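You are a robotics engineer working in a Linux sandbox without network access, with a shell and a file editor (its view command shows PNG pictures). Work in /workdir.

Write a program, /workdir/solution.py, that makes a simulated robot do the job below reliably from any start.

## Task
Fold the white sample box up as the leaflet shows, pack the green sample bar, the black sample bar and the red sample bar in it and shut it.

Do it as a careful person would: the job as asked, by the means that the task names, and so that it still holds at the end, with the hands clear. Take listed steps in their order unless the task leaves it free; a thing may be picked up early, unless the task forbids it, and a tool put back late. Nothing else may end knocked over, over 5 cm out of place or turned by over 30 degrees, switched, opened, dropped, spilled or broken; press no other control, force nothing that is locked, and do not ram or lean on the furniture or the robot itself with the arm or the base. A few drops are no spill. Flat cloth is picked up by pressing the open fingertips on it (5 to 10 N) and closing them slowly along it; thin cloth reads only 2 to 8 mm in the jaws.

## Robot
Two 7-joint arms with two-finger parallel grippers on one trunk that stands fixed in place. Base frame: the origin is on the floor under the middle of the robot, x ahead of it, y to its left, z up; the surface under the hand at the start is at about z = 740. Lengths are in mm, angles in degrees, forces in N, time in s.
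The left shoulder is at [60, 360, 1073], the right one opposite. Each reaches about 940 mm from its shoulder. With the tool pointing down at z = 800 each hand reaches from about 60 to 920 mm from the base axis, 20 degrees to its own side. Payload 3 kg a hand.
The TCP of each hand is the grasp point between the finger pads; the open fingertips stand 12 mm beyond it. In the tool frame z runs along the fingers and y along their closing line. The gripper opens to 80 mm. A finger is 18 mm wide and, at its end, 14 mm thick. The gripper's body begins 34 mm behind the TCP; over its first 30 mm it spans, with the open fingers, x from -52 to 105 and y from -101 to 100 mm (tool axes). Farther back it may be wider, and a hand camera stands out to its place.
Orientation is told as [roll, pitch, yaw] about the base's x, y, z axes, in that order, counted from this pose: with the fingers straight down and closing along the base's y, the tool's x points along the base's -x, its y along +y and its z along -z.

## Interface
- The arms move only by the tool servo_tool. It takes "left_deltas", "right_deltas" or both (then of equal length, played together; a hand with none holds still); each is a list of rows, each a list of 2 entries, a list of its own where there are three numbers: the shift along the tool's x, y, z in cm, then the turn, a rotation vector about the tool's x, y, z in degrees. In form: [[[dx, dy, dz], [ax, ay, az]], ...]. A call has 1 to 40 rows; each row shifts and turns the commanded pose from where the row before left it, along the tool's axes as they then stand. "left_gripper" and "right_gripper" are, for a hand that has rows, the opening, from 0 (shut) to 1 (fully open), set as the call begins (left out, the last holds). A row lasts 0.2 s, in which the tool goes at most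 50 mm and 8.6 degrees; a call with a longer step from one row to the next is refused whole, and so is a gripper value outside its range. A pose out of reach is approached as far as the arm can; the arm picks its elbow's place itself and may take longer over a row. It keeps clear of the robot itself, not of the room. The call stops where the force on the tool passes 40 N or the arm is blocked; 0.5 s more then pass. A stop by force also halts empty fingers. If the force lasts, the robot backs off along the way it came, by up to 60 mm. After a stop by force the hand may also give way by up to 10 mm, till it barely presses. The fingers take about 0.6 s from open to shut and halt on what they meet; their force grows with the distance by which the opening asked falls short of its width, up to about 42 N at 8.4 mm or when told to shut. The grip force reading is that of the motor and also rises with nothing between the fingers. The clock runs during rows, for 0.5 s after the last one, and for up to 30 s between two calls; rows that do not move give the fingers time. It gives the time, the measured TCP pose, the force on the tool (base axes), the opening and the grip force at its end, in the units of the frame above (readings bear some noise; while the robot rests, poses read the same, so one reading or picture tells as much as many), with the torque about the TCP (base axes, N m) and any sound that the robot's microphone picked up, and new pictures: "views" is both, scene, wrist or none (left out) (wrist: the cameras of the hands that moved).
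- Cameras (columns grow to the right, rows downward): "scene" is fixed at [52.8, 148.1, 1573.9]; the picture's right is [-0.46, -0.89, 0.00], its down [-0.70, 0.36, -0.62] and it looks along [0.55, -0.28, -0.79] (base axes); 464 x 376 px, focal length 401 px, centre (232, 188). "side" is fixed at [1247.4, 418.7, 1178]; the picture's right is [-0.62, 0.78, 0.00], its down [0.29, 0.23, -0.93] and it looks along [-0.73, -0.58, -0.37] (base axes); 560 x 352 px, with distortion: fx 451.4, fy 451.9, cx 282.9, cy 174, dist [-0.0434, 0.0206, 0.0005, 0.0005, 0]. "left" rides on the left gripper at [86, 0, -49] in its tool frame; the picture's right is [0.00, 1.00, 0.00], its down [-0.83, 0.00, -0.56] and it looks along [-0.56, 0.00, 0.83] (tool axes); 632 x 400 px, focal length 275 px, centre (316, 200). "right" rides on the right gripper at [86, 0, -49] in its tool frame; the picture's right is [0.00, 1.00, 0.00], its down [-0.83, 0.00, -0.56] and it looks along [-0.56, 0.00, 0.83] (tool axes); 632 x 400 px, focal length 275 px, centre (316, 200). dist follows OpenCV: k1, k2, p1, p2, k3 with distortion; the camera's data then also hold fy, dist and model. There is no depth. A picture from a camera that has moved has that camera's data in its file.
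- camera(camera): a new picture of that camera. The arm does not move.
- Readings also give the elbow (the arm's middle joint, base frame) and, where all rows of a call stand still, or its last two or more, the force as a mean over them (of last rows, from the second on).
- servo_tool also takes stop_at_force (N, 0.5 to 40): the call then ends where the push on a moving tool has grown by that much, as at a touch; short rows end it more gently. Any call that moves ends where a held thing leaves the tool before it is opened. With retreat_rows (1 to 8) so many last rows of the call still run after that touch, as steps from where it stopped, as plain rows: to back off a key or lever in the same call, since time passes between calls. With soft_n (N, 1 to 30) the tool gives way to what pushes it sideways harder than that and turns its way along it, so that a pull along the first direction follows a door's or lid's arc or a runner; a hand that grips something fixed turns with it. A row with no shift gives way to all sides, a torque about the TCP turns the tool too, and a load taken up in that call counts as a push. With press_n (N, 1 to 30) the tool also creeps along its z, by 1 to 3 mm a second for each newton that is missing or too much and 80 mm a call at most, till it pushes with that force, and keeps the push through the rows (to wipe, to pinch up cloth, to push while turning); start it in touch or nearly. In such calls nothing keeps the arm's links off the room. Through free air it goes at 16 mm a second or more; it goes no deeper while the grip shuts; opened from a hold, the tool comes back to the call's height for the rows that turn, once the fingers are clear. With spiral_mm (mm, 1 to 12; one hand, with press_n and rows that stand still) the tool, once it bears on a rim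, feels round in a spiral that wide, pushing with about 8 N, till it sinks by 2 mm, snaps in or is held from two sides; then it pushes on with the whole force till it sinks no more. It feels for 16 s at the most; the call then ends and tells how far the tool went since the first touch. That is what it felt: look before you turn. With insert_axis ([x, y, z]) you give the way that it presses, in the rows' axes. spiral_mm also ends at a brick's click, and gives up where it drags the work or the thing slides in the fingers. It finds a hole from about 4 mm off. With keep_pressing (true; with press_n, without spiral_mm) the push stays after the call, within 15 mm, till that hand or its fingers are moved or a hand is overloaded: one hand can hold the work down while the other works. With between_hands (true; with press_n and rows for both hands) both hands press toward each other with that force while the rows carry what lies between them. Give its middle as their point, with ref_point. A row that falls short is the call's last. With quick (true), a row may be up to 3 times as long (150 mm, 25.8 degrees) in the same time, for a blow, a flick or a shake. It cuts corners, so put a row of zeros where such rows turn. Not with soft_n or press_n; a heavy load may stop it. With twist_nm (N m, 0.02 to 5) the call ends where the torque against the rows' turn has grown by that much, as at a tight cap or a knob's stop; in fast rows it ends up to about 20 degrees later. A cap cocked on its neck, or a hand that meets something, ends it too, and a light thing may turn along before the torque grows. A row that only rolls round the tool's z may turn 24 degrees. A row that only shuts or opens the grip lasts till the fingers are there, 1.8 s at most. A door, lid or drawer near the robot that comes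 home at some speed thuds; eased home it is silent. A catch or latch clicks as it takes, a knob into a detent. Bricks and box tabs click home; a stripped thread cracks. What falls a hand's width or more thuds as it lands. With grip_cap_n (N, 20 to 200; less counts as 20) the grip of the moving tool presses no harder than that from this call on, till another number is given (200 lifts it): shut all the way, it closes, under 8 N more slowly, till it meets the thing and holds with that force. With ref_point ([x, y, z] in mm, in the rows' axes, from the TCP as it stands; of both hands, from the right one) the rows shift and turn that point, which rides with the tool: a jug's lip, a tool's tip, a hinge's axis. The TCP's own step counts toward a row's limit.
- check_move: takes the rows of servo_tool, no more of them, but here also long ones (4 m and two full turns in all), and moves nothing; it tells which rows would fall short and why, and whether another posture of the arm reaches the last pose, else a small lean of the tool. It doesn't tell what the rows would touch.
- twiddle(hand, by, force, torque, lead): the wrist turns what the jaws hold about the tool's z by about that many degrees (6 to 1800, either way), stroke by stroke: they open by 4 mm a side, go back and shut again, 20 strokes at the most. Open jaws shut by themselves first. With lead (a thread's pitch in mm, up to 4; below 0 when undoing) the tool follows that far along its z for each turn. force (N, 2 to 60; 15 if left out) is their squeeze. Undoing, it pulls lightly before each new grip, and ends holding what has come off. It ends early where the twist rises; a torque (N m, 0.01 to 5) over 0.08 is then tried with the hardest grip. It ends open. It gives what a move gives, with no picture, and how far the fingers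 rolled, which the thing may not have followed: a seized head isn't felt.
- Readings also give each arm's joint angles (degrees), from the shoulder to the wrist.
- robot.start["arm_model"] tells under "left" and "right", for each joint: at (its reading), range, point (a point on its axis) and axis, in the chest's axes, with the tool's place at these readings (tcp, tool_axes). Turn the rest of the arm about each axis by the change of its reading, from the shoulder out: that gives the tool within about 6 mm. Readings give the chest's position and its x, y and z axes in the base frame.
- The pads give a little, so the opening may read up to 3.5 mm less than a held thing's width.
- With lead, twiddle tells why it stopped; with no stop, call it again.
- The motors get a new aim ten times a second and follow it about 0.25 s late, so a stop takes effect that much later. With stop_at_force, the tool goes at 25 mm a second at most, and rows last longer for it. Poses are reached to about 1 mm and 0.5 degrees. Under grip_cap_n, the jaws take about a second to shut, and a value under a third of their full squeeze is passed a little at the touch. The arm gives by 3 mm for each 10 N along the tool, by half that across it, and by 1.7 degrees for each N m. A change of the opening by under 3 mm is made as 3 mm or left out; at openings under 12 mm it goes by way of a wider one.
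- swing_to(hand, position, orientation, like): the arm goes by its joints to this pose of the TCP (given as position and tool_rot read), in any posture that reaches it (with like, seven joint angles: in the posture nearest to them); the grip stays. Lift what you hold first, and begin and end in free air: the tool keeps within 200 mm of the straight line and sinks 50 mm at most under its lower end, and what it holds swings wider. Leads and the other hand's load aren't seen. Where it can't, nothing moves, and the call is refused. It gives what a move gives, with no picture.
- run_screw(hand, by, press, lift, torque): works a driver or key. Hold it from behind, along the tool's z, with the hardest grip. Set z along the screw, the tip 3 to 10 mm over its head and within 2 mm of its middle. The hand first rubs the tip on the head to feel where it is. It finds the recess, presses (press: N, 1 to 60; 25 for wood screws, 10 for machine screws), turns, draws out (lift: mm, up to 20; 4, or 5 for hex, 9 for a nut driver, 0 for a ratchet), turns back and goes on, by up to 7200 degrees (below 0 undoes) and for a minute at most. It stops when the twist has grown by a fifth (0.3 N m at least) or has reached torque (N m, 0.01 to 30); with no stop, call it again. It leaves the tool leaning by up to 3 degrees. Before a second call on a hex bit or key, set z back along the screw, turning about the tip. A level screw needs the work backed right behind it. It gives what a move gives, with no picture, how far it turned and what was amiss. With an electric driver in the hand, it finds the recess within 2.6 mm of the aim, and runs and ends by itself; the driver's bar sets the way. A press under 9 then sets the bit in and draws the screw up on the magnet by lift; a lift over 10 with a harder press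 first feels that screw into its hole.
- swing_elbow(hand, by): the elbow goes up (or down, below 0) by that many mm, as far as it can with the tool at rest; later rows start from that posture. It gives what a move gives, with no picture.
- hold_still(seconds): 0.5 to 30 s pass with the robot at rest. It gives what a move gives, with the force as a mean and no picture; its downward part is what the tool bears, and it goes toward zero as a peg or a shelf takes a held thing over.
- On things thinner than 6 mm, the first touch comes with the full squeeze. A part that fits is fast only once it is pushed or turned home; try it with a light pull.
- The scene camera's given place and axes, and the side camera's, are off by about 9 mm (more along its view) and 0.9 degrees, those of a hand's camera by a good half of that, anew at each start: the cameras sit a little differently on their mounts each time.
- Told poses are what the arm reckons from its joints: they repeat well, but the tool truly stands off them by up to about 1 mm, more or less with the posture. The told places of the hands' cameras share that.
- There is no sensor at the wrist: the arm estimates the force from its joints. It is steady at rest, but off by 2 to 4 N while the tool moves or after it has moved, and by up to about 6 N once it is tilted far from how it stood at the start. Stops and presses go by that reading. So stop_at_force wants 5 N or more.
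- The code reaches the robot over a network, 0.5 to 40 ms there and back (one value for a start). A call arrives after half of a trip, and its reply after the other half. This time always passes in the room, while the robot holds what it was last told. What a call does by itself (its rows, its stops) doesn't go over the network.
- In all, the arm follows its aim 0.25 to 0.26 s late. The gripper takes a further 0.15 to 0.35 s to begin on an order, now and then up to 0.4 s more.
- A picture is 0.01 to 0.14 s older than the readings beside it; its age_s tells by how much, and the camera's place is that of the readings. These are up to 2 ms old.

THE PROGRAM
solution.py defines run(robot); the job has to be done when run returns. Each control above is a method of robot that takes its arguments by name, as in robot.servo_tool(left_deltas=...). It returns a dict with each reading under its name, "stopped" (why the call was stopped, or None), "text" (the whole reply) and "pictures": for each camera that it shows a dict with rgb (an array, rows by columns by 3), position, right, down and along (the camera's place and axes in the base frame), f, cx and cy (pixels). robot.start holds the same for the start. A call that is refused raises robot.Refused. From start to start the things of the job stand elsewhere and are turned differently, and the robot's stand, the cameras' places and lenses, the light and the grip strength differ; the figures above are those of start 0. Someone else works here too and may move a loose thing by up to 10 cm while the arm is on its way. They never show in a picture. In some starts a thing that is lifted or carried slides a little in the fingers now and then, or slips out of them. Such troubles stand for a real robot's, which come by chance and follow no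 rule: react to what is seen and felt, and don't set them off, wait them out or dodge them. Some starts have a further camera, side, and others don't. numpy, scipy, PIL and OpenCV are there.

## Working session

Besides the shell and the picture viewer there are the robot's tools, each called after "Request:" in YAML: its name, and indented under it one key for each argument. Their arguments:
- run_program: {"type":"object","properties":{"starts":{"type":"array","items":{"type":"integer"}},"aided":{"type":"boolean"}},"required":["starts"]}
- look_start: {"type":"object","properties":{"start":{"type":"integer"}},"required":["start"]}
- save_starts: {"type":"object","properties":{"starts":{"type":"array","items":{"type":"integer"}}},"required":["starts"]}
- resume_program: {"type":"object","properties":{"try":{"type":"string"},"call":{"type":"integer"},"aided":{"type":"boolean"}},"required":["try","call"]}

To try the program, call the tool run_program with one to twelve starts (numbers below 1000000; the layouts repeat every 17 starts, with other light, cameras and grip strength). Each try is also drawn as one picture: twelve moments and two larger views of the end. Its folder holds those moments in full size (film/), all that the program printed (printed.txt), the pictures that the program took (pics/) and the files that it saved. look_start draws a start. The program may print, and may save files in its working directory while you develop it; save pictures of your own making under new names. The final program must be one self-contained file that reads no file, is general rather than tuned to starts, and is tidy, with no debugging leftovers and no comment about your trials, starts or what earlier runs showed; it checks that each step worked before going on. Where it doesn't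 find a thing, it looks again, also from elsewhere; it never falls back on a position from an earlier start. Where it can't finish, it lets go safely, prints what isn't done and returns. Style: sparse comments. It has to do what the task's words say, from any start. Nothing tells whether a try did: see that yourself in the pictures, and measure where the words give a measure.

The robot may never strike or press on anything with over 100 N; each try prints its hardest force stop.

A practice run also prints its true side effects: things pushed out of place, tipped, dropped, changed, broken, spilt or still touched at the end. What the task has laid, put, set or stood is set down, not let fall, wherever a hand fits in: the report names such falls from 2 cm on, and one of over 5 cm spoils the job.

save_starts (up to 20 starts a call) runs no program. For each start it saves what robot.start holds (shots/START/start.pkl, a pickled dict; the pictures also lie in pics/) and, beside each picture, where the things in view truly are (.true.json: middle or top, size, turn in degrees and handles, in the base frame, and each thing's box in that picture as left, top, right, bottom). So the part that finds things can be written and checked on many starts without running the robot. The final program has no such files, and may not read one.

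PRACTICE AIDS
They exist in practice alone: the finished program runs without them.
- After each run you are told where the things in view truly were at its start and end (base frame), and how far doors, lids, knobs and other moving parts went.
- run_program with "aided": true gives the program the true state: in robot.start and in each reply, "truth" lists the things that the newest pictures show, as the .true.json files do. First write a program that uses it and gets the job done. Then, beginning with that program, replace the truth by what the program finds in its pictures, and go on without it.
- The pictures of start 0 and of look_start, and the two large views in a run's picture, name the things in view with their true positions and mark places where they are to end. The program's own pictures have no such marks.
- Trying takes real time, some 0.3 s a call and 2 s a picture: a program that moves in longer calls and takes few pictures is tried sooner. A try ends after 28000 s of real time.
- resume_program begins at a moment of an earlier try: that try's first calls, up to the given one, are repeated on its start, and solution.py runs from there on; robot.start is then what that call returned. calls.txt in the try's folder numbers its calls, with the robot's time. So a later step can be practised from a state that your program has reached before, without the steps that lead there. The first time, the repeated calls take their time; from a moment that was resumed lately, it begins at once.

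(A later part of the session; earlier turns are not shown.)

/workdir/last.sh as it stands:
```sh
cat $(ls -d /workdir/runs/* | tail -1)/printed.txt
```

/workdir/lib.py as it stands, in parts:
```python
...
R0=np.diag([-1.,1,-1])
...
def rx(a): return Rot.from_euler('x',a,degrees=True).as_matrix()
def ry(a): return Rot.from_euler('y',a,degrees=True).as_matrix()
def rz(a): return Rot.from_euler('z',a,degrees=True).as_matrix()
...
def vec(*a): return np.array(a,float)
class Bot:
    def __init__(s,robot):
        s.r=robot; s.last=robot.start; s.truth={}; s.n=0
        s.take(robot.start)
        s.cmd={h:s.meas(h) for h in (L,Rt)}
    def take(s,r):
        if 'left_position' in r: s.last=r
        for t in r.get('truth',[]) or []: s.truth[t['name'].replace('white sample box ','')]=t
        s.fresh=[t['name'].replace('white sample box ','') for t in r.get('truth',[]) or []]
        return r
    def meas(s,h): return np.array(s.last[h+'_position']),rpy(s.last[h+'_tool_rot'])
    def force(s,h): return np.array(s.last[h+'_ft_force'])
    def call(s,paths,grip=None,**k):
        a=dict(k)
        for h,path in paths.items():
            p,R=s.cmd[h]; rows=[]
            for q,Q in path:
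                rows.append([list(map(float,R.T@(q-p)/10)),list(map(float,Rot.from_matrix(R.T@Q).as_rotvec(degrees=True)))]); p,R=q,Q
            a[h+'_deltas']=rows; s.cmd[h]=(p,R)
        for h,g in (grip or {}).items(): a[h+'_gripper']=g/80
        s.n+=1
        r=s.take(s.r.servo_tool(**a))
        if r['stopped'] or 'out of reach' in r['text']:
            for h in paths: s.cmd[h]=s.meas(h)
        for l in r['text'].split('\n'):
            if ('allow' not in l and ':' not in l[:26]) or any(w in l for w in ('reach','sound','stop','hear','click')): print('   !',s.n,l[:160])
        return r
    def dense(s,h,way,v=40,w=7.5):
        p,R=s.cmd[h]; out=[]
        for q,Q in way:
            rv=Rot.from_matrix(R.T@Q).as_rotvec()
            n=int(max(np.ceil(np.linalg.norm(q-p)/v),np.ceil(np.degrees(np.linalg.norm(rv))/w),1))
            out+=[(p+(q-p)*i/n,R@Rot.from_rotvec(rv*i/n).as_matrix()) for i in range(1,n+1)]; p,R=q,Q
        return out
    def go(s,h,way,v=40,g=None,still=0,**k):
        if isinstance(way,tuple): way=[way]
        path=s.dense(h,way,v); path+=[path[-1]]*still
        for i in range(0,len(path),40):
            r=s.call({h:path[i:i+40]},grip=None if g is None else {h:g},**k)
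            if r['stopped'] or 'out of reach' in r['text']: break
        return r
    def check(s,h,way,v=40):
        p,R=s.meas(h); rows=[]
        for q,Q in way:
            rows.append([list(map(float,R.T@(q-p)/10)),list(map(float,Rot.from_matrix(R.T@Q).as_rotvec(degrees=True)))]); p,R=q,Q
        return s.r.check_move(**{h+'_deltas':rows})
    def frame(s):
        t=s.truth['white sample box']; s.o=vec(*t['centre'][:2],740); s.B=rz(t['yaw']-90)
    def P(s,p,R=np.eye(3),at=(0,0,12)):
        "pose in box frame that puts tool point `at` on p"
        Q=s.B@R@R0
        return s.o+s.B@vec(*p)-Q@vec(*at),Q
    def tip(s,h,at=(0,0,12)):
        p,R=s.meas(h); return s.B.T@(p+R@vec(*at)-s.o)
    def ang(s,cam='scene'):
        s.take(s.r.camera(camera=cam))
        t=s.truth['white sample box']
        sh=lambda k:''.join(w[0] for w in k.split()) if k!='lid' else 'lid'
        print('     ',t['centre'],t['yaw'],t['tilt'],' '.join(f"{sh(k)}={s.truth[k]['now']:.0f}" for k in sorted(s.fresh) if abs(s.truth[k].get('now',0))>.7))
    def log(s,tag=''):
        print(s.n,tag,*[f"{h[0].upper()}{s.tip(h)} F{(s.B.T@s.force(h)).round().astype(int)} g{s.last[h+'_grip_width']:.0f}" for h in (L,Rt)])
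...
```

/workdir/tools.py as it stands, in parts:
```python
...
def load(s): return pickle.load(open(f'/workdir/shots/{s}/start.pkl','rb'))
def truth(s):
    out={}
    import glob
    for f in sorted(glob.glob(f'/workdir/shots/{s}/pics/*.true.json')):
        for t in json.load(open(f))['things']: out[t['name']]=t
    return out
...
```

Request:
run_program:
  starts: [0]
  aided: true

```text
start 0: the program ran to its end; ended at 267 s after 48 calls; force stops 0; side effects: carton is still touched; picture: runs/010_start0/film.png
truly, at the start (base frame, mm): white sample box middle [585.0, -111.0, 741.0], turned 81.0 degrees; green sample bar middle [807.0, 24.0, 749.0], turned -118.0 degrees; white sample box inside top [584.0, -111.0, 743.0], turned 81.0 degrees; black sample bar middle [825.0, -121.0, 749.0], turned -166.0 degrees; red sample bar middle [829.0, -229.0, 749.0], turned -4.0 degrees; sample box leaflet middle [538.0, -405.0, 873.0], turned -177.0 degrees; white sample box left back ear middle [470.0, -212.0, 741.0], turned to 0.0 degrees (shut 90.0, open 0.0); white sample box left side middle [567.0, -228.0, 741.0], turned to 0.0 degrees (shut 90.0, open 0.0); white sample box left lid wing middle [377.0, -187.0, 741.0], turned to 0.0 degrees (shut 90.0, open 0.0); white sample box right side middle [604.0, 6.0, 741.0], turned to 0.0 degrees (shut 90.0, open 0.0); white sample box right back ear middle [507.0, 21.0, 741.0], turned to 0.0 degrees (shut 90.0, open 0.0); white sample box right front ear middle [703.0, -10.0, 741.0], turned to -0.0 degrees (shut 90.0, open 0.0); white sample box left front ear middle [666.0, -243.0, 741.0], turned to -0.0 degrees (shut 90.0, open 0.0); white sample box back wall middle [488.0,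 -95.0, 741.0], turned to -0.0 degrees (shut 90.0, open 0.0); white sample box lid middle [396.0, -81.0, 741.0], turned to 0.0 degrees (shut 90.0, open 0.0); white sample box right lid wing middle [411.0, 26.0, 741.0], turned to 0.0 degrees (shut 90.0, open 0.0)
truly, at the end (base frame, mm): white sample box middle [588.0, -112.0, 741.0], turned 79.0 degrees; green sample bar middle [807.0, 24.0, 749.0], turned -118.0 degrees; white sample box inside top [586.0, -111.0, 743.0], turned 79.0 degrees; black sample bar middle [825.0, -121.0, 749.0], turned -166.0 degrees; red sample bar middle [829.0, -229.0, 749.0], turned -4.0 degrees; white sample box right side middle [607.0, -12.0, 763.0], turned to 77.5 degrees (shut 90.0, open 0.0); white sample box left back ear middle [470.0, -209.0, 742.0], turned to 0.0 degrees (shut 90.0, open 0.0); white sample box right front ear middle [705.0, -31.0, 762.0], turned to 0.0 degrees (shut 90.0, open 0.0); white sample box left side middle [566.0, -228.0, 742.0], turned to 0.0 degrees (shut 90.0, open 0.0); white sample box back wall middle [491.0, -93.0, 741.0], turned to 0.0 degrees (shut 90.0, open 0.0); white sample box left lid wing middle [377.0, -182.0, 741.0], turned to 0.0 degrees (shut 90.0, open 0.0); white sample box right back ear middle [511.0, 6.0, 762.0], turned to 0.0 degrees (shut 90.0, open 0.0); white sample box lid middle [400.0, -76.0, 742.0], turned to -0.0 degrees (shut 90.0, open 0.0); white sample box front wall middle [684.0, -130.0, 742.0], turned to -0.0 degrees (shut 90.0, open 0.0); white sample box wall top middle [709.0, -135.0, 742.0], turned to -0.0 degrees (shut 90.0, open 0.0); white sample box left front ear middle [664.0, -246.0, 742.0], turned to -0.0 degrees (shut 90.0, open 0.0)
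truly, parts that move: white sample box left back ear turns from 90 (shut) to 0 (open) degrees: 0 at the start, 0 to 0 on the way, 0 at the end; white sample box left side turns from 90 (shut) to 0 (open) degrees: 0 at the start, 0 to 0 on the way, 0 at the end; white sample box left lid wing turns from 90 (shut) to 0 (open) degrees: 0 at the start, 0 to 0 on the way, 0 at the end; white sample box right side turns from 90 (shut) to 0 (open) degrees: 0 at the start, 0 to 131.4 on the way, 77.5 at the end; white sample box right back ear turns from 90 (shut) to 0 (open) degrees: 0 at the start, 0 to 0 on the way, 0 at the end; white sample box right front ear turns from 90 (shut) to 0 (open) degrees: -0 at the start, -0 to -0 on the way, 0 at the end; white sample box left front ear turns from 90 (shut) to 0 (open) degrees: -0 at the start, -0 to -0 on the way, -0 at the end; white sample box back wall turns from 90 (shut) to 0 (open) degrees: -0 at the start, -0 to -0 on the way, 0 at the end
3 press L[ 39.2 330.6 220.2] F[0 1 0] g0 R[-54.7 -70.5   6.3] F[-3 -6 28] g0
7 (110, 0) L[ 50.7 100.6  34.1] F[-1  5  4] g0 R[-54.8 -71.    6.3] F[-4 -7 28] g0
      [586.0, -112.0, 741.0] 80.0 0 rs=104
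      [586.0, -112.0, 741.0] 80.0 0 rs=56
9 (110, 0) L[50.1 99.4 33.6] F[-2  4  1] g0 R[-54.7 -70.5   6.3] F[-3 -5 28] g0
      [587.0, -112.0, 741.0] 80.0 0 rs=107
      [587.0, -112.0, 741.0] 80.0 0 rs=56
11 (110, 30) L[50.  99.8 33.4] F[-3  5  2] g0 R[-54.6 -70.3   6.4] F[-2 -5 27] g0
      [587.0, -112.0, 741.0] 80.0 0 rs=107
      [587.0, -112.0, 741.0] 80.0 0 rs=63
13 (133, 0) L[49.6 87.4 27.1] F[-2  4  4] g0 R[-54.3 -69.5   6.4] F[-1 -3 27] g0
      [587.0, -112.0, 741.0] 80.0 0 rs=131
      [588.0, -112.0, 741.0] 80.0 0 rs=69
15 (133, 0) L[49.7 87.2 27.2] F[-2  3  5] g0 R[-54.4 -69.4   6.4] F[-1 -3 27] g0
      [588.0, -112.0, 741.0] 79.0 0 rs=131
      [588.0, -112.0, 741.0] 79.0 0 rs=71
17 (133, 5) L[49.7 87.6 27. ] F[-2  1  3] g0 R[-54.4 -69.4   6.4] F[-1 -3 27] g0
      [588.0, -112.0, 741.0] 79.0 0 rs=131
      [588.0, -112.0, 741.0] 79.0 0 rs=77
19 (133, 30) L[50.6 88.  27.2] F[-1  1  2] g0 R[-54.3 -69.2   6.4] F[-1 -2 27] g0
      [588.0, -112.0, 741.0] 79.0 0 rs=130
      [588.0, -112.0, 741.0] 79.0 0 rs=77
21 (133, 90) L[50.3 87.8 27.1] F[-1  3  4] g0 R[-54.3 -69.    6.5] F[-1 -2 27] g0
      [588.0, -112.0, 741.0] 79.0 0 rs=131
      [588.0, -112.0, 741.0] 79.0 0 rs=78
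      [588.0, -112.0, 741.0] 79.0 0 rs=78
      [588.0, -112.0, 741.0] 79.0 0 rs=78
```

```bash
cd /workdir; sh last.sh | head -3
```

```text
3 press L[ 39.2 330.6 220.2] F[0 1 0] g0 R[-54.7 -70.5   6.3] F[-3 -6 28] g0
7 (110, 0) L[ 50.7 100.6  34.1] F[-1  5  4] g0 R[-54.8 -71.    6.3] F[-4 -7 28] g0
      [586.0, -112.0, 741.0] 80.0 0 rs=104
```

```bash
cd /workdir
python3 - <<'E'
s=open('lib.py').read()
s=s.replace("        s.cmd={h:s.meas(h) for h in (L,Rt)}\n","""        s.cmd={h:s.meas(h) for h in (L,Rt)}
    def mark(s,name):
        pickle.dump((s.cmd,s.o,s.B,s.truth,s.n),open(name+'.pkl','wb')); print('MARK',name,'call',s.n)
    def resume(s,run,name):
        import glob
        s.cmd,s.o,s.B,s.truth,s.n=pickle.load(open(glob.glob(f'/workdir/runs/{run:03d}_*/{name}.pkl')[0],'rb'))
""")
s=s.replace("        s.take(s.r.camera(camera=cam))\n","        s.take(s.r.camera(camera=cam)); s.n+=1\n")
s=s.replace("    def check(s","""    def both(s,ways,v=40,g=None,still=0,**k):
        paths={h:s.dense(h,[w] if isinstance(w,tuple) else w,v) for h,w in ways.items()}
        n=max(map(len,paths.values()))+still
        paths={h:p+[p[-1]]*(n-len(p)) for h,p in paths.items()}
        for i in range(0,n,40):
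            r=s.call({h:p[i:i+40] for h,p in paths.items()},grip=g,**k)
            if r['stopped'] or 'out of reach' in r['text']: break
        return r
    def wait(s,t): s.n+=1; s.take(s.r.hold_still(seconds=t))
    def check(s""")
s=s.replace("s.o=vec(*t['centre'][:2],740); s.B=rz(t['yaw']-90)","""s.o=vec(*t['centre'][:2],740); yaw=t['yaw']-90
        for k in ('lid','back wall'):
            if k in s.fresh and abs(s.truth['back wall']['now'])<3:
                d=s.o-vec(*s.truth[k]['centre']); yaw=(yaw+np.degrees(np.arctan2(d[1],d[0])))/2; break
        s.B=rz(yaw)""")
s+='''
H={1:L,-1:Rt}
def cs(a): return np.cos(np.radians(a)),np.sin(np.radians(a))
def along(h,lean=0): return rx(-h*lean)@rz(-90*h)
def park(b,h,R=None,u=0): return b.P((u,h*150,130),along(h) if R is None else R)
def up(b,h,z=100):
    p,R=b.cmd[H[h]]; return vec(p[0],p[1],740+z+12),R
def hold(b,h,u,v,lean=12,depth=9):
    R=along(h,lean); z=3+9*cs(lean)[1]
    b.go(H[h],[b.P((u,v,100),R),b.P((u,v,z+10),R)],g=0)
    b.go(H[h],b.P((u,v,z-depth),R),v=6)
def drag(b,goal,yaw):
    spots={1:(40,55),-1:(-170,-55)}
    b.both({H[h]:[b.P((*spots[h],100),along(h,10)),b.P((*spots[h],12),along(h,10))] for h in H},g={L:0,Rt:0})
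    b.both({H[h]:b.P((*spots[h],0.5),along(h,10)) for h in H},v=5); b.log('pressed')
    o0=b.o.copy(); y0=np.degrees(np.arctan2(b.B[1,0],b.B[0,0])); o1=vec(*goal,740)
    n=int(max(np.linalg.norm(o1-o0)/12,abs(yaw-y0)/3))+1
    paths={L:[],Rt:[]}
    for t in np.linspace(0,1,n+1)[1:]:
        b.o=o0+(o1-o0)*t; b.B=rz(y0+(yaw-y0)*t)
        for h in H: paths[H[h]].append(b.P((*spots[h],0.5),along(h,10)))
    b.call(paths); b.log('dragged')
    b.both({H[h]:[up(b,h),park(b,h)] for h in H})
def side(b,s):
    at=(0,-14*s,12); W=H[s]
    def C(th,r): c,n=cs(th); return b.P((35,s*(96+r*c),1.5+r*n-2*max(0,c)),np.eye(3),at)
    b.go(W,b.P((35,s*160,100)),g=0)
    hold(b,-s,-35,-s*35); b.log('hold')
    b.go(W,[b.P((35,s*147,10),at=at),C(0,50)])
    b.go(W,C(0,33.5),v=5,still=1); b.log('push')
    b.go(W,[C(t,33) for t in np.linspace(0,136,28)[1:]],still=12); b.log('bent'); b.wait(3);b.ang('side')
    b.go(W,[C(t,33) for t in np.linspace(136,70,8)]+[C(50,55),b.P((35,s*150,100))])
def ear(b,s,f,top):
    W=H[s]; R=along(s)
    def C(a,r=33,z=14):
        c,n=cs(a); d=vec(f*c,-s*n); out=vec(f*n,s*c)
        q=vec(f*74,s*99)+d*r+out*(1.5+14*abs(n)+9*abs(c))
        return b.P((*q,z),R)
    b.go(W,[C(-30,z=100),C(-30)])
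    b.go(W,[C(a) for a in np.arange(-20,top+1,10)],still=12); b.log('ear'); b.wait(2); b.ang('side')
    b.go(W,[C(a) for a in np.arange(top,59,-20)]+[C(60,z=100)])
'''
open('lib.py','w').write(s)
E
cat > e.py <<'E'
def run(robot):
    b=Bot(robot); b.frame()
    b.both({H[h]:[up(b,h,330),b.P((0,h*150,330),along(h)),park(b,h)] for h in H},g={L:0,Rt:0})
    drag(b,(545,-15),0); b.ang(); b.frame(); b.mark('a')
    for s in (1,-1):
        side(b,s); b.both({H[h]:[up(b,h),park(b,h)] for h in H}); b.ang(); b.frame()
    b.mark('b')
    for s in (1,-1):
        hold(b,-s,0,-s*35,depth=5)
        ear(b,s,1,150); ear(b,s,-1,160)
        b.both({H[h]:[up(b,h),park(b,h)] for h in H}); b.ang(); b.frame()
    b.mark('c')
E
cat lib.py e.py > solution.py
```

```text
(no output)
```

Request:
run_program:
  starts: [0]
  aided: true

```text
start 0: the program ran to its end; ended at 123 s after 56 calls; force stops 1, the hardest at 88 N; side effects: none; picture: runs/011_start0/film.png
truly, at the start (base frame, mm): white sample box middle [585.0, -111.0, 741.0], turned 81.0 degrees; green sample bar middle [807.0, 24.0, 749.0], turned -118.0 degrees; white sample box inside top [584.0, -111.0, 743.0], turned 81.0 degrees; black sample bar middle [825.0, -121.0, 749.0], turned -166.0 degrees; red sample bar middle [829.0, -229.0, 749.0], turned -4.0 degrees; sample box leaflet middle [538.0, -405.0, 873.0], turned -177.0 degrees; white sample box left back ear middle [470.0, -212.0, 741.0], turned to 0.0 degrees (shut 90.0, open 0.0); white sample box left side middle [567.0, -228.0, 741.0], turned to 0.0 degrees (shut 90.0, open 0.0); white sample box left lid wing middle [377.0, -187.0, 741.0], turned to 0.0 degrees (shut 90.0, open 0.0); white sample box right side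 middle [604.0, 6.0, 741.0], turned to 0.0 degrees (shut 90.0, open 0.0); white sample box right back ear middle [507.0, 21.0, 741.0], turned to 0.0 degrees (shut 90.0, open 0.0); white sample box right front ear middle [703.0, -10.0, 741.0], turned to -0.0 degrees (shut 90.0, open 0.0); white sample box left front ear middle [666.0, -243.0, 741.0], turned to -0.0 degrees (shut 90.0, open 0.0); white sample box back wall middle [488.0, -95.0, 741.0], turned to -0.0 degrees (shut 90.0, open 0.0); white sample box lid middle [396.0, -81.0, 741.0], turned to 0.0 degrees (shut 90.0, open 0.0); white sample box right lid wing middle [411.0, 26.0, 741.0], turned to 0.0 degrees (shut 90.0, open 0.0)
truly, at the end (base frame, mm): white sample box middle [492.0, -29.0, 742.0], turned 82.0 degrees; green sample bar middle [807.0, 24.0, 749.0], turned -118.0 degrees; white sample box inside top [490.0, -29.0, 743.0], turned 82.0 degrees; black sample bar middle [825.0, -121.0, 749.0], turned -166.0 degrees; red sample bar middle [829.0, -229.0, 749.0], turned -4.0 degrees; white sample box right side middle [507.0, 71.0, 763.0], turned to 76.9 degrees (shut 90.0, open 0.0); white sample box right front ear middle [605.0, 51.0, 764.0], turned to 11.5 degrees (shut 90.0, open 0.0); white sample box left front ear middle [576.0, -139.0, 764.0], turned to 11.2 degrees (shut 90.0, open 0.0); white sample box left side middle [477.0, -129.0, 763.0], turned to 78.0 degrees (shut 90.0, open 0.0); white sample box right back ear middle [410.0, 85.0, 762.0], turned to 0.0 degrees (shut 90.0, open 0.0); sample box leaflet middle [538.0, -405.0, 873.0], turned -177.0 degrees; white sample box front wall middle [589.0, -44.0, 742.0], turned to 0.7 degrees (shut 90.0, open 0.0); white sample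 box wall top middle [614.0, -48.0, 742.0], turned to 0.7 degrees (shut 90.0, open 0.0); white sample box back wall middle [395.0, -15.0, 742.0], turned to -0.0 degrees (shut 90.0, open 0.0); white sample box inner wall middle [638.0, -51.0, 743.0], turned to 1.3 degrees (shut 90.0, open 0.0); white sample box left back ear middle [380.0, -115.0, 762.0], turned to -0.5 degrees (shut 90.0, open 0.0)
truly, parts that move: white sample box left back ear turns from 90 (shut) to 0 (open) degrees: 0 at the start, -0.5 to 0 on the way, -0.5 at the end; white sample box left side turns from 90 (shut) to 0 (open) degrees: 0 at the start, 0 to 134.1 on the way, 78 at the end; white sample box left lid wing turns from 90 (shut) to 0 (open) degrees: 0 at the start, 0 to 0.1 on the way, 0.1 at the end; white sample box right side turns from 90 (shut) to 0 (open) degrees: 0 at the start, 0 to 132.6 on the way, 76.9 at the end; white sample box right back ear turns from 90 (shut) to 0 (open) degrees: 0 at the start, 0 to 0.1 on the way, 0 at the end; white sample box right front ear turns from 90 (shut) to 0 (open) degrees: -0 at the start, -0 to 14.3 on the way, 11.5 at the end; white sample box left front ear turns from 90 (shut) to 0 (open) degrees: -0 at the start, -0 to 12.4 on the way, 11.2 at the end; white sample box back wall turns from 90 (shut) to 0 (open) degrees: -0 at the start, -0 to -0 on the way, -0 at the end
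0.2 100.2] F[-2 -1  0] g0 R[-34.8 -34.5   4.3] F[-6 -1 20] g0
11 push L[ 36.9 150.5  -0.4] F[ 1 13  3] g0 R[-33.9 -35.7   4.1] F[-4 -5 20] g0
12 bent L[35.9 85.9 26.8] F[0 0 5] g0 R[-33.7 -36.3   4.1] F[-4 -7 20] g0
      [556.0, -30.0, 741.0] 86.0 0 rs=133
      [556.0, -30.0, 742.0] 86.0 0 rs=77
20 hold L[-34.4  35.    4.5] F[-7  5 20] g0 R[  34.6 -160.2  100.2] F[-2 -1 -1] g0
22 push L[-34.   35.4   4.5] F[-6  6 20] g0 R[  35.6 -151.9    0.1] F[ -2 -18   5] g0
23 bent L[-33.5  36.7   4.8] F[-6  8 20] g0 R[ 35.5 -85.4  26.3] F[-1 -3  4] g0
      [557.0, -28.0, 741.0] 87.0 0 ls=134 rs=77
      [557.0, -29.0, 742.0] 87.0 0 ls=78 rs=77
MARK b call 28
   ! 32 stops so far: 1, the hardest at 88 N
   ! 32 stopped in row 17 (right hand): the force on the tool passed its limit at 88 N (the readings are from after the stop); the commanded pose is now the measured on
32 ear L[76.  62.1 14.4] F[-1  1  1] g0 R[  0.2 -35.9   4.4] F[-1 -1  2] g10
      [525.0, -76.0, 741.0] 89.0 0 iw=1 ls=78 rfe=13 rs=82
   ! 35 stops so far: 1, the hardest at 88 N
   ! 36 stops so far: 1, the hardest at 88 N
   ! 37 left hand out of reach, approached as far as the arm can: row 11 (row 11: the arm would meet the other arm; short by 6.0 mm and 0.0 degrees)
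   ! 37 stops so far: 1, the hardest at 88 N
37 ear L[-100.7   74.7   14.3] F[ 0  1 -1] g0 R[  0.4 -36.3   4.5] F[-2 -1  1] g0
      [523.0, -79.0, 742.0] 89.0 0 iw=1 ls=78 rfe=12 rs=77
   ! 40 left hand out of reach, approached as far as the arm can: row 4 (row 4: the arm would meet the other arm; short by 14.0 mm and 0.0 degrees)
   ! 40 stops so far: 1, the hardest at 88 N
   ! 41 stops so far: 1, the hardest at 88 N
      [523.0, -79.0, 742.0] 89.0 0 iw=1 ls=78 rfe=12 rs=77
   ! 43 stops so far: 1, the hardest at 88 N
   ! 44 stops so far: 1, the hardest at 88 N
   ! 45 stops so far: 1, the hardest at 88 N
   ! 46 stops so far: 1, the hardest at 88 N
46 ear L[ 0.5 35.2  4.5] F[-2  5 14] g0 R[ 53.4 -69.2  19.4] F[-1 -1  0] g0
      [492.0, -29.0, 741.0] 81.0 0 iw=1 lfe=12 ls=86 rfe=12 rs=77
   ! 49 stops so far: 1, the hardest at 88 N
   ! 50 stops so far: 1, the hardest at 88 N
   ! 51 stops so far: 1, the hardest at 88 N
51 ear L[ 0.9 34.8  4.5] F[-3  3 13] g0 R[-48.4 -74.2  19.6] F[-2 -1 -1] g0
      [492.0, -30.0, 741.0] 81.0 0 iw=1 lfe=11 ls=78 rfe=12 rs=77
   ! 54 stops so far: 1, the hardest at 88 N
   ! 55 stops so far: 1, the hardest at 88 N
      [492.0, -29.0, 742.0] 82.0 0 iw=1 lfe=11 ls=78 rfe=12 rs=77
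MARK c call 56
```

```bash
cd /workdir; sh last.sh | head -14; tail -2 runs/011*/calls.txt
```

```text
3 pressed L[39.8 55.2  4.6] F[-4  1  8] g0 R[-169.9  -55.1    4.2] F[-3 -2 10] g0
4 dragged L[41.3 53.7  4.6] F[ 0 -2  6] g0 R[-168.8  -55.7    4.3] F[ 0 -5 10] g0
      [554.0, -28.0, 742.0] 87.0 0 
MARK a call 6
9 hold L[ 34.9 160.2 100.2] F[-2 -1  0] g0 R[-34.8 -34.5   4.3] F[-6 -1 20] g0
11 push L[ 36.9 150.5  -0.4] F[ 1 13  3] g0 R[-33.9 -35.7   4.1] F[-4 -5 20] g0
12 bent L[35.9 85.9 26.8] F[0 0 5] g0 R[-33.7 -36.3   4.1] F[-4 -7 20] g0
      [556.0, -30.0, 741.0] 86.0 0 rs=133
      [556.0, -30.0, 742.0] 86.0 0 rs=77
20 hold L[-34.4  35.    4.5] F[-7  5 20] g0 R[  34.6 -160.2  100.2] F[-2 -1 -1] g0
22 push L[-34.   35.4   4.5] F[-6  6 20] g0 R[  35.6 -151.9    0.1] F[ -2 -18   5] g0
23 bent L[-33.5  36.7   4.8] F[-6  8 20] g0 R[ 35.5 -85.4  26.3] F[-1 -3  4] g0
      [557.0, -28.0, 741.0] 87.0 0 ls=134 rs=77
      [557.0, -29.0, 742.0] 87.0 0 ls=78 rs=77
55 123.3 s servo_tool
56 123.3 s camera
```

View /workdir/runs/011_start0/film.png

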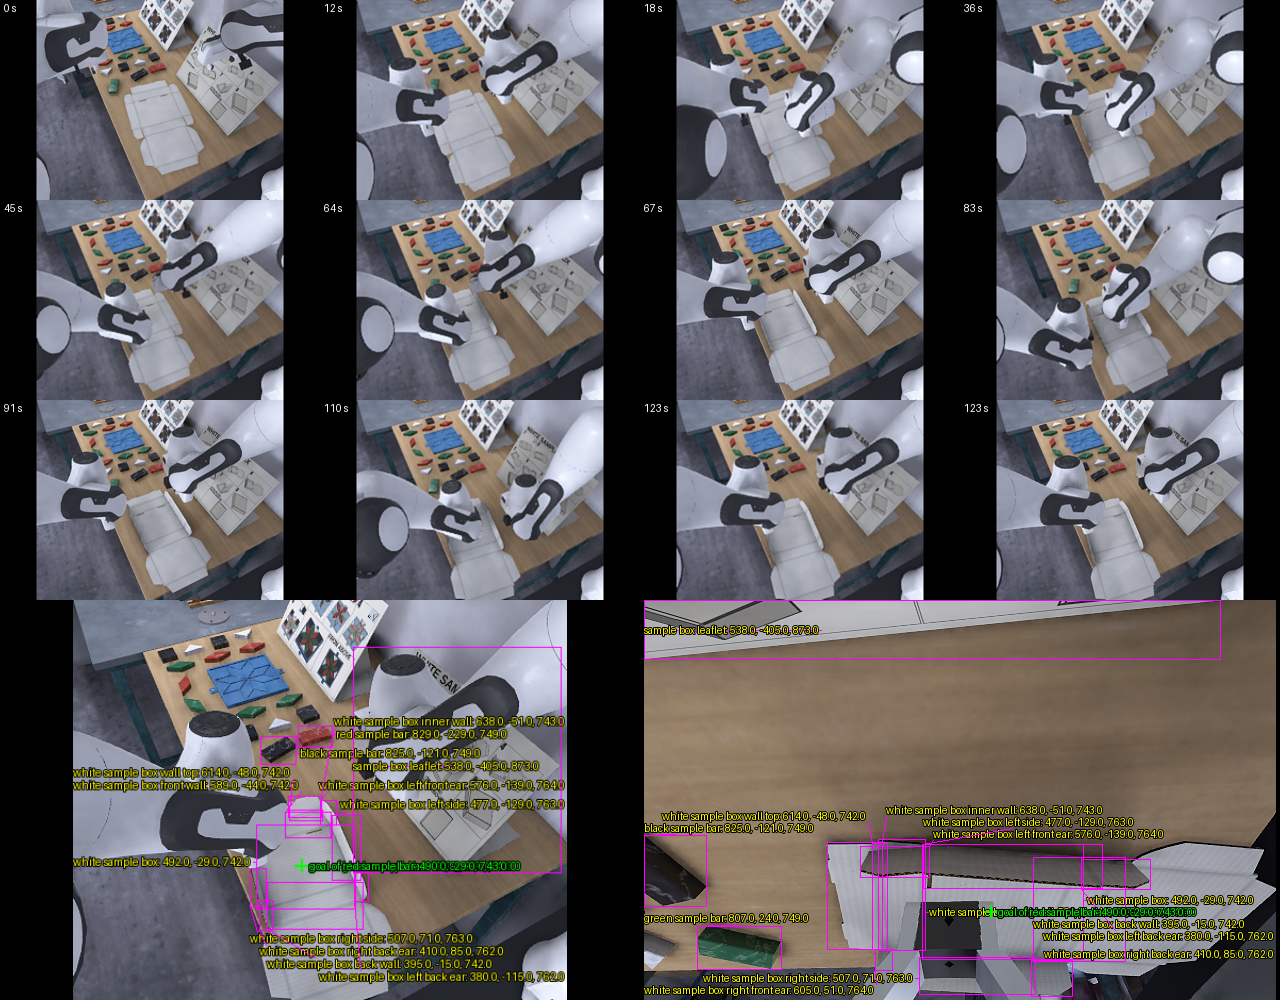

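```bash
cd /workdir; ls runs/011_start0/film runs/011_start0/pics | tr '\n' ' '; sed -n 28,36p runs/011*/calls.txt
```

```text
runs/011_start0/film: 00_0s.png 01_12s.png 02_18s.png 03_36s.png 04_45s.png 05_64s.png 06_67s.png 07_83s.png 08_91s.png 09_110s.png 10_123s.png 11_123s.png  runs/011_start0/pics: 000_left.json 000_left.png 000_right.json 000_right.png 000_scene.json 000_scene.png 000_side.json 000_side.png 008_scene.json 008_scene.png 018_side.json 018_side.png 022_scene.json 022_scene.png 032_side.json 032_side.png 036_scene.json 036_scene.png 043_side.json 043_side.png 050_side.json 050_side.png 053_scene.json 053_scene.png 060_side.json 060_side.png 067_side.json 067_side.png 071_scene.json 071_scene.png 28 66.7 s camera
29 68.6 s servo_tool
30 69.8 s servo_tool
31 71.5 s servo_tool
32 75.6 s servo_tool
33 78.1 s hold_still
34 78.1 s camera
35 80.3 s servo_tool
36 82.6 s servo_tool
```

```bash
cd /workdir
cat > geo.py <<'E'
import numpy as np
from scipy.spatial.transform import Rotation as Rot
def boxes(g):
    h=g/2
    B={'body':[-22,22,-102,102,-112,-34],'block':[-52,-22,-17,17,-90,-46],'cam':[75,113,-15,15,-85,-45],'strut':[22,80,-6,6,-100,-65],
       'l7':[-45,45,-45,45,-250,-112],'nub':[-45,30,-92,-40,-160,-118]}
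    for s in (1,-1):
        y=sorted((s*h,s*(h+14))); B['tip%d'%s]=[-9,9,*y,-6,12]
        y=sorted((s*(h+4),s*(h+20))); B['mid%d'%s]=[-10,10,*y,-14,-6]
        y=sorted((s*(h+8),s*(h+26))); B['shank%d'%s]=[-10.5,10.5,*y,-34,-14]
    return B
def pts(bx,st=7):
    ax=[np.linspace(bx[2*i],bx[2*i+1],max(2,int((bx[2*i+1]-bx[2*i])/st)+1)) for i in range(3)]
    G=np.stack(np.meshgrid(*ax,indexing='ij'),-1); m=np.zeros(G.shape[:3],bool)
    m[0]=m[-1]=True; m[:,0]=m[:,-1]=True; m[:,:,0]=m[:,:,-1]=True
    return G[m]
def sdf(P,bx):
    bx=np.array(bx,float); c=(bx[::2]+bx[1::2])/2; e=(bx[1::2]-bx[::2])/2
    q=np.abs(P-c)-e
    return np.linalg.norm(np.maximum(q,0),axis=1)+np.minimum(q.max(1),0)
_c={}
def cloud(g):
    g=round(g)
    if g not in _c: _c[g]={k:pts(v) for k,v in boxes(g).items()}
    return _c[g]
def handhand(a,ga,b,gb):
    best=(999,'')
    if np.linalg.norm(a[0]-b[0])>450: return best
    Bb=boxes(gb)
    for k,P in cloud(ga).items():
        Q=((P@a[1].T+a[0])-b[0])@b[1]
        for j,bx in Bb.items():
            d=sdf(Q,bx).min()
            if d<best[0]: best=(round(d),k+'-'+j)
    return best
def R_(ax,a): return Rot.from_euler(ax,a,degrees=True).as_matrix()
def panels(A):
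    "name -> (origin, rotation, local box); local x away from hinge, z = inside face normal"
    out={}; I=np.eye(3); g=lambda k:A.get(k,0)
    def child(o,R,at,heading,ang): return o+R@np.array(at,float),R@R_('z',heading)@R_('y',-ang)
    o=np.array([0,0,1.5]); out['base']=(o,I,[-76.5,76.5,-96.5,96.5,-1.5,1.5])
    for s,n in ((1,'r'),(-1,'l')):
        so,sR=child(o,I,(0,96.5*s,0),90*s,g(n+'s')); out[n+'s']=(so,sR,[0,43.5,-74,74,-1.5,1.5])
        for f,m,ln in ((1,'fe',55),(-1,'be',50)):
            eo,eR=child(so,sR,(22.5,-s*f*74,0),-s*f*90,g(n+m)); out[n+m]=(eo,eR,[0,ln,-19.5,19.5,-1.5,1.5])
    fo,fR=child(o,I,(76.5,0,0),0,g('fw')); out['fw']=(fo,fR,[0,43.5,-96.5,96.5,-1.5,1.5])
    to,tR=child(fo,fR,(43.5,0,0),0,g('wt')); out['wt']=(to,tR,[0,6.5,-94,94,-1.5,1.5])
    io,iR=child(to,tR,(6.5,0,0),0,g('iw')); out['iw']=(io,iR,[0,44,-93,93,-1.5,1.5])
    bo,bR=child(o,I,(-76.5,0,0),180,g('bw')); out['bw']=(bo,bR,[0,43.5,-96.5,96.5,-1.5,1.5])
    lo,lR=child(bo,bR,(43.5,0,0),0,g('lid')); out['lid']=(lo,lR,[0,142,-92,92,-1.5,1.5])
    out['lf']=(*child(lo,lR,(142,0,0),0,g('lf')),[0,36,-85,85,-1.5,1.5])
    for s,n in ((1,'r'),(-1,'l')): out[n+'lw']=(*child(lo,lR,(70,-92*s,0),-90*s,g(n+'lw')),[0,35.5,-55,55,-1.5,1.5])
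    return out
def handcard(p,R,g,A,foot=-275,skip=('tip','mid','shank')):
    best=(999,''); env=(999,'')
    Pn=panels(A)
    for k,P in cloud(g).items():
        Q=P@R.T+p
        d=((Q[:,1]-foot+Q[:,2]*.466)*.906)[Q[:,2]<275]
        if len(d) and d.min()<env[0]: env=(round(d.min()),k+'-leaflet')
        if k.startswith(skip): continue
        if Q[:,2].min()<env[0]: env=(round(Q[:,2].min()),k+'-table')
        for j,(o,Rp,bx) in Pn.items():
            d=sdf((Q-o)@Rp,bx).min()
            if d<best[0]: best=(round(d),k+'-'+j)
    return best,env
E
cat > dry.py <<'E'
"kinematic dry run of solution.py: prints clearances per call"
import sys,runpy,numpy as np,geo,pickle
from tools import load,truth
m=runpy.run_path('solution.py'); Bot=m['Bot']; G=m['run'].__globals__
class Fake:
    def __init__(s): s.start=load(0); s.start['truth']=list(truth(0).values())
g={'left':0,'right':0}; A={}
def call(s,paths,grip=None,**k):
    s.n+=1; g.update(grip or {}); n=len(next(iter(paths.values())))
    hh=(999,''); card={h:(999,'') for h in paths}; env=dict(card)
    for i in range(n):
        prev=dict(s.cmd)
        for h in paths: s.cmd[h]=paths[h][i]
        if all(prev[h] is s.cmd[h] for h in paths): continue
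        hh=min(hh,geo.handhand(s.cmd['left'],g['left'],s.cmd['right'],g['right']))
        for h in paths:
            p,R=s.cmd[h]; c,e=geo.handcard(s.B.T@(p-s.o),s.B.T@R,g[h],A); card[h]=min(card[h],c); env[h]=min(env[h],e)
    for h in g: s.last[h+'_position']=s.cmd[h][0]; s.last[h+'_tool_rot']=m['torpy'](s.cmd[h][1])
    bad=[x for x in [hh,*card.values(),*env.values()] if x[0]<int(sys.argv[1] if len(sys.argv)>1 else 15)]
    if bad: print(s.n,[ (h[0],s.tip(h).round().tolist()) for h in paths],bad)
    return {'stopped':None,'text':''}
Bot.call=call
Bot.ang=Bot.wait=lambda s,*a:setattr(s,'n',s.n+1)
Bot.log=lambda s,t='':None
Bot.mark=lambda s,t:print('--',t)
Bot.state=lambda s,**k:A.update(k)
f0=Bot.frame
Bot.frame=lambda s:None if hasattr(s,'o') else f0(s)
m['run'](Fake())
E
python3 - <<'E'
s=open('lib.py').read()
s=s.replace("    def wait(s,t)","    def state(s,**k): pass\n    def wait(s,t)")
s=s.replace("for w in ('reach','sound','stop','hear','click')","for w in ('reach','sound','stopped','hear','click')")
s=s[:s.index('def ear(')]
s+='''def ear(b,s,f,top):
    W=H[s]; R=ry(30 if f>0 else -22); ln=55 if f>0 else 50
    corners=[R@R0@vec(x,y,0) for x in (-9,9) for y in (-14,14)]
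    def C(a,z=13):
        c,n=cs(a); d=vec(f*c,-s*n,0); out=vec(f*n,s*c,0)
        k=min(corners,key=lambda k:k@(out+.3*d))
        q=vec(f*74,s*98.5,0)+d*(ln-17)+out*1.5-k
        return b.P((q[0],q[1],z),R)
    b.go(W,[C(-30,z=100),C(-30)])
    for a0,a1 in ((-20,20),(30,60),(70,top)):
        r=b.go(W,[C(a) for a in np.arange(a0,a1+1,10)],stop_at_force=10); b.log('ear'); b.ang('side')
        if r['stopped']: raise SystemExit
    b.wait(5)
    b.go(W,[C(a) for a in np.arange(top,59,-20)]+[C(60,z=100)])
    b.state(**{'rl'[s<0]+'fb'[f<0]+'e':90})
'''
open('lib.py','w').write(s)
E
cat > e.py <<'E'
def run(robot):
    b=Bot(robot); b.resume(11,'b'); b.state(rs=78,ls=78)
    for s in (1,-1):
        for f in (1,-1):
            b.both({H[s]:b.P((f*110,s*140,110),ry(30 if f>0 else -22)),H[-s]:b.P((-f*100,-s*60,110),along(-s,8))})
            hold(b,-s,-f*100,-s*25,8,depth=9)
            ear(b,s,f,130 if f>0 else 140)
            b.both({H[h]:[up(b,h),park(b,h)] for h in H}); b.ang(); b.frame()
    b.mark('c')
E
cat lib.py e.py > solution.py; python3 dry.py 20
```

```text
30 [('r', [-100.0, -25.0, 14.0])] [(18, 'cam-lbe')]
31 [('r', [-100.0, -25.0, -5.0])] [(1, 'cam-lbe')]
32 [('l', [98.0, 133.0, 13.0])] [(6, 'body-rfe')]
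33 [('l', [118.0, 101.0, 13.0])] [(7, 'body-rfe')]
35 [('l', [102.0, 80.0, 13.0])] [(7, 'body-rfe')]
37 [('l', [59.0, 54.0, 13.0])] [(0, 'body-rfe')]
40 [('l', [102.0, 80.0, 100.0])] [(0, 'body-rfe')]
44 [('r', [100.0, -25.0, 14.0])] [(18, 'cam-lfe')]
45 [('r', [100.0, -25.0, -5.0])] [(1, 'cam-lfe')]
46 [('l', [-93.0, 130.0, 13.0])] [(8, 'body-rbe')]
47 [('l', [-114.0, 103.0, 13.0])] [(8, 'body-rbe')]
49 [('l', [-100.0, 85.0, 13.0])] [(10, 'body-rbe')]
51 [('l', [-58.0, 62.0, 13.0])] [(5, 'body-rbe')]
54 [('l', [-100.0, 85.0, 100.0])] [(5, 'body-rbe')]
58 [('l', [-100.0, 25.0, 14.0])] [(5, 'body-rbe')]
59 [('l', [-100.0, 25.0, -5.0])] [(0, 'body-rbe')]
60 [('r', [98.0, -133.0, 13.0])] [(6, 'body-lfe')]
61 [('r', [118.0, -101.0, 13.0])] [(7, 'body-lfe')]
63 [('r', [102.0, -80.0, 13.0])] [(7, 'body-lfe')]
65 [('r', [59.0, -54.0, 13.0])] [(0, 'body-lfe')]
68 [('r', [102.0, -80.0, 100.0])] [(0, 'body-lfe')]
72 [('l', [100.0, 25.0, 14.0])] [(3, 'body-rfe')]
73 [('l', [100.0, 25.0, -5.0])] [(0, 'body-rfe')]
74 [('r', [-93.0, -130.0, 13.0])] [(8, 'body-lbe')]
75 [('r', [-114.0, -103.0, 13.0])] [(8, 'body-lbe')]
77 [('r', [-100.0, -85.0, 13.0])] [(10, 'body-lbe')]
79 [('r', [-58.0, -62.0, 13.0])] [(5, 'body-lbe')]
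82 [('r', [-100.0, -85.0, 100.0])] [(5, 'body-lbe')]
83 [('l', [-0.0, 150.0, 130.0]), ('r', [0.0, -150.0, 130.0])] [(19, 'body-rfe')]
-- c
```

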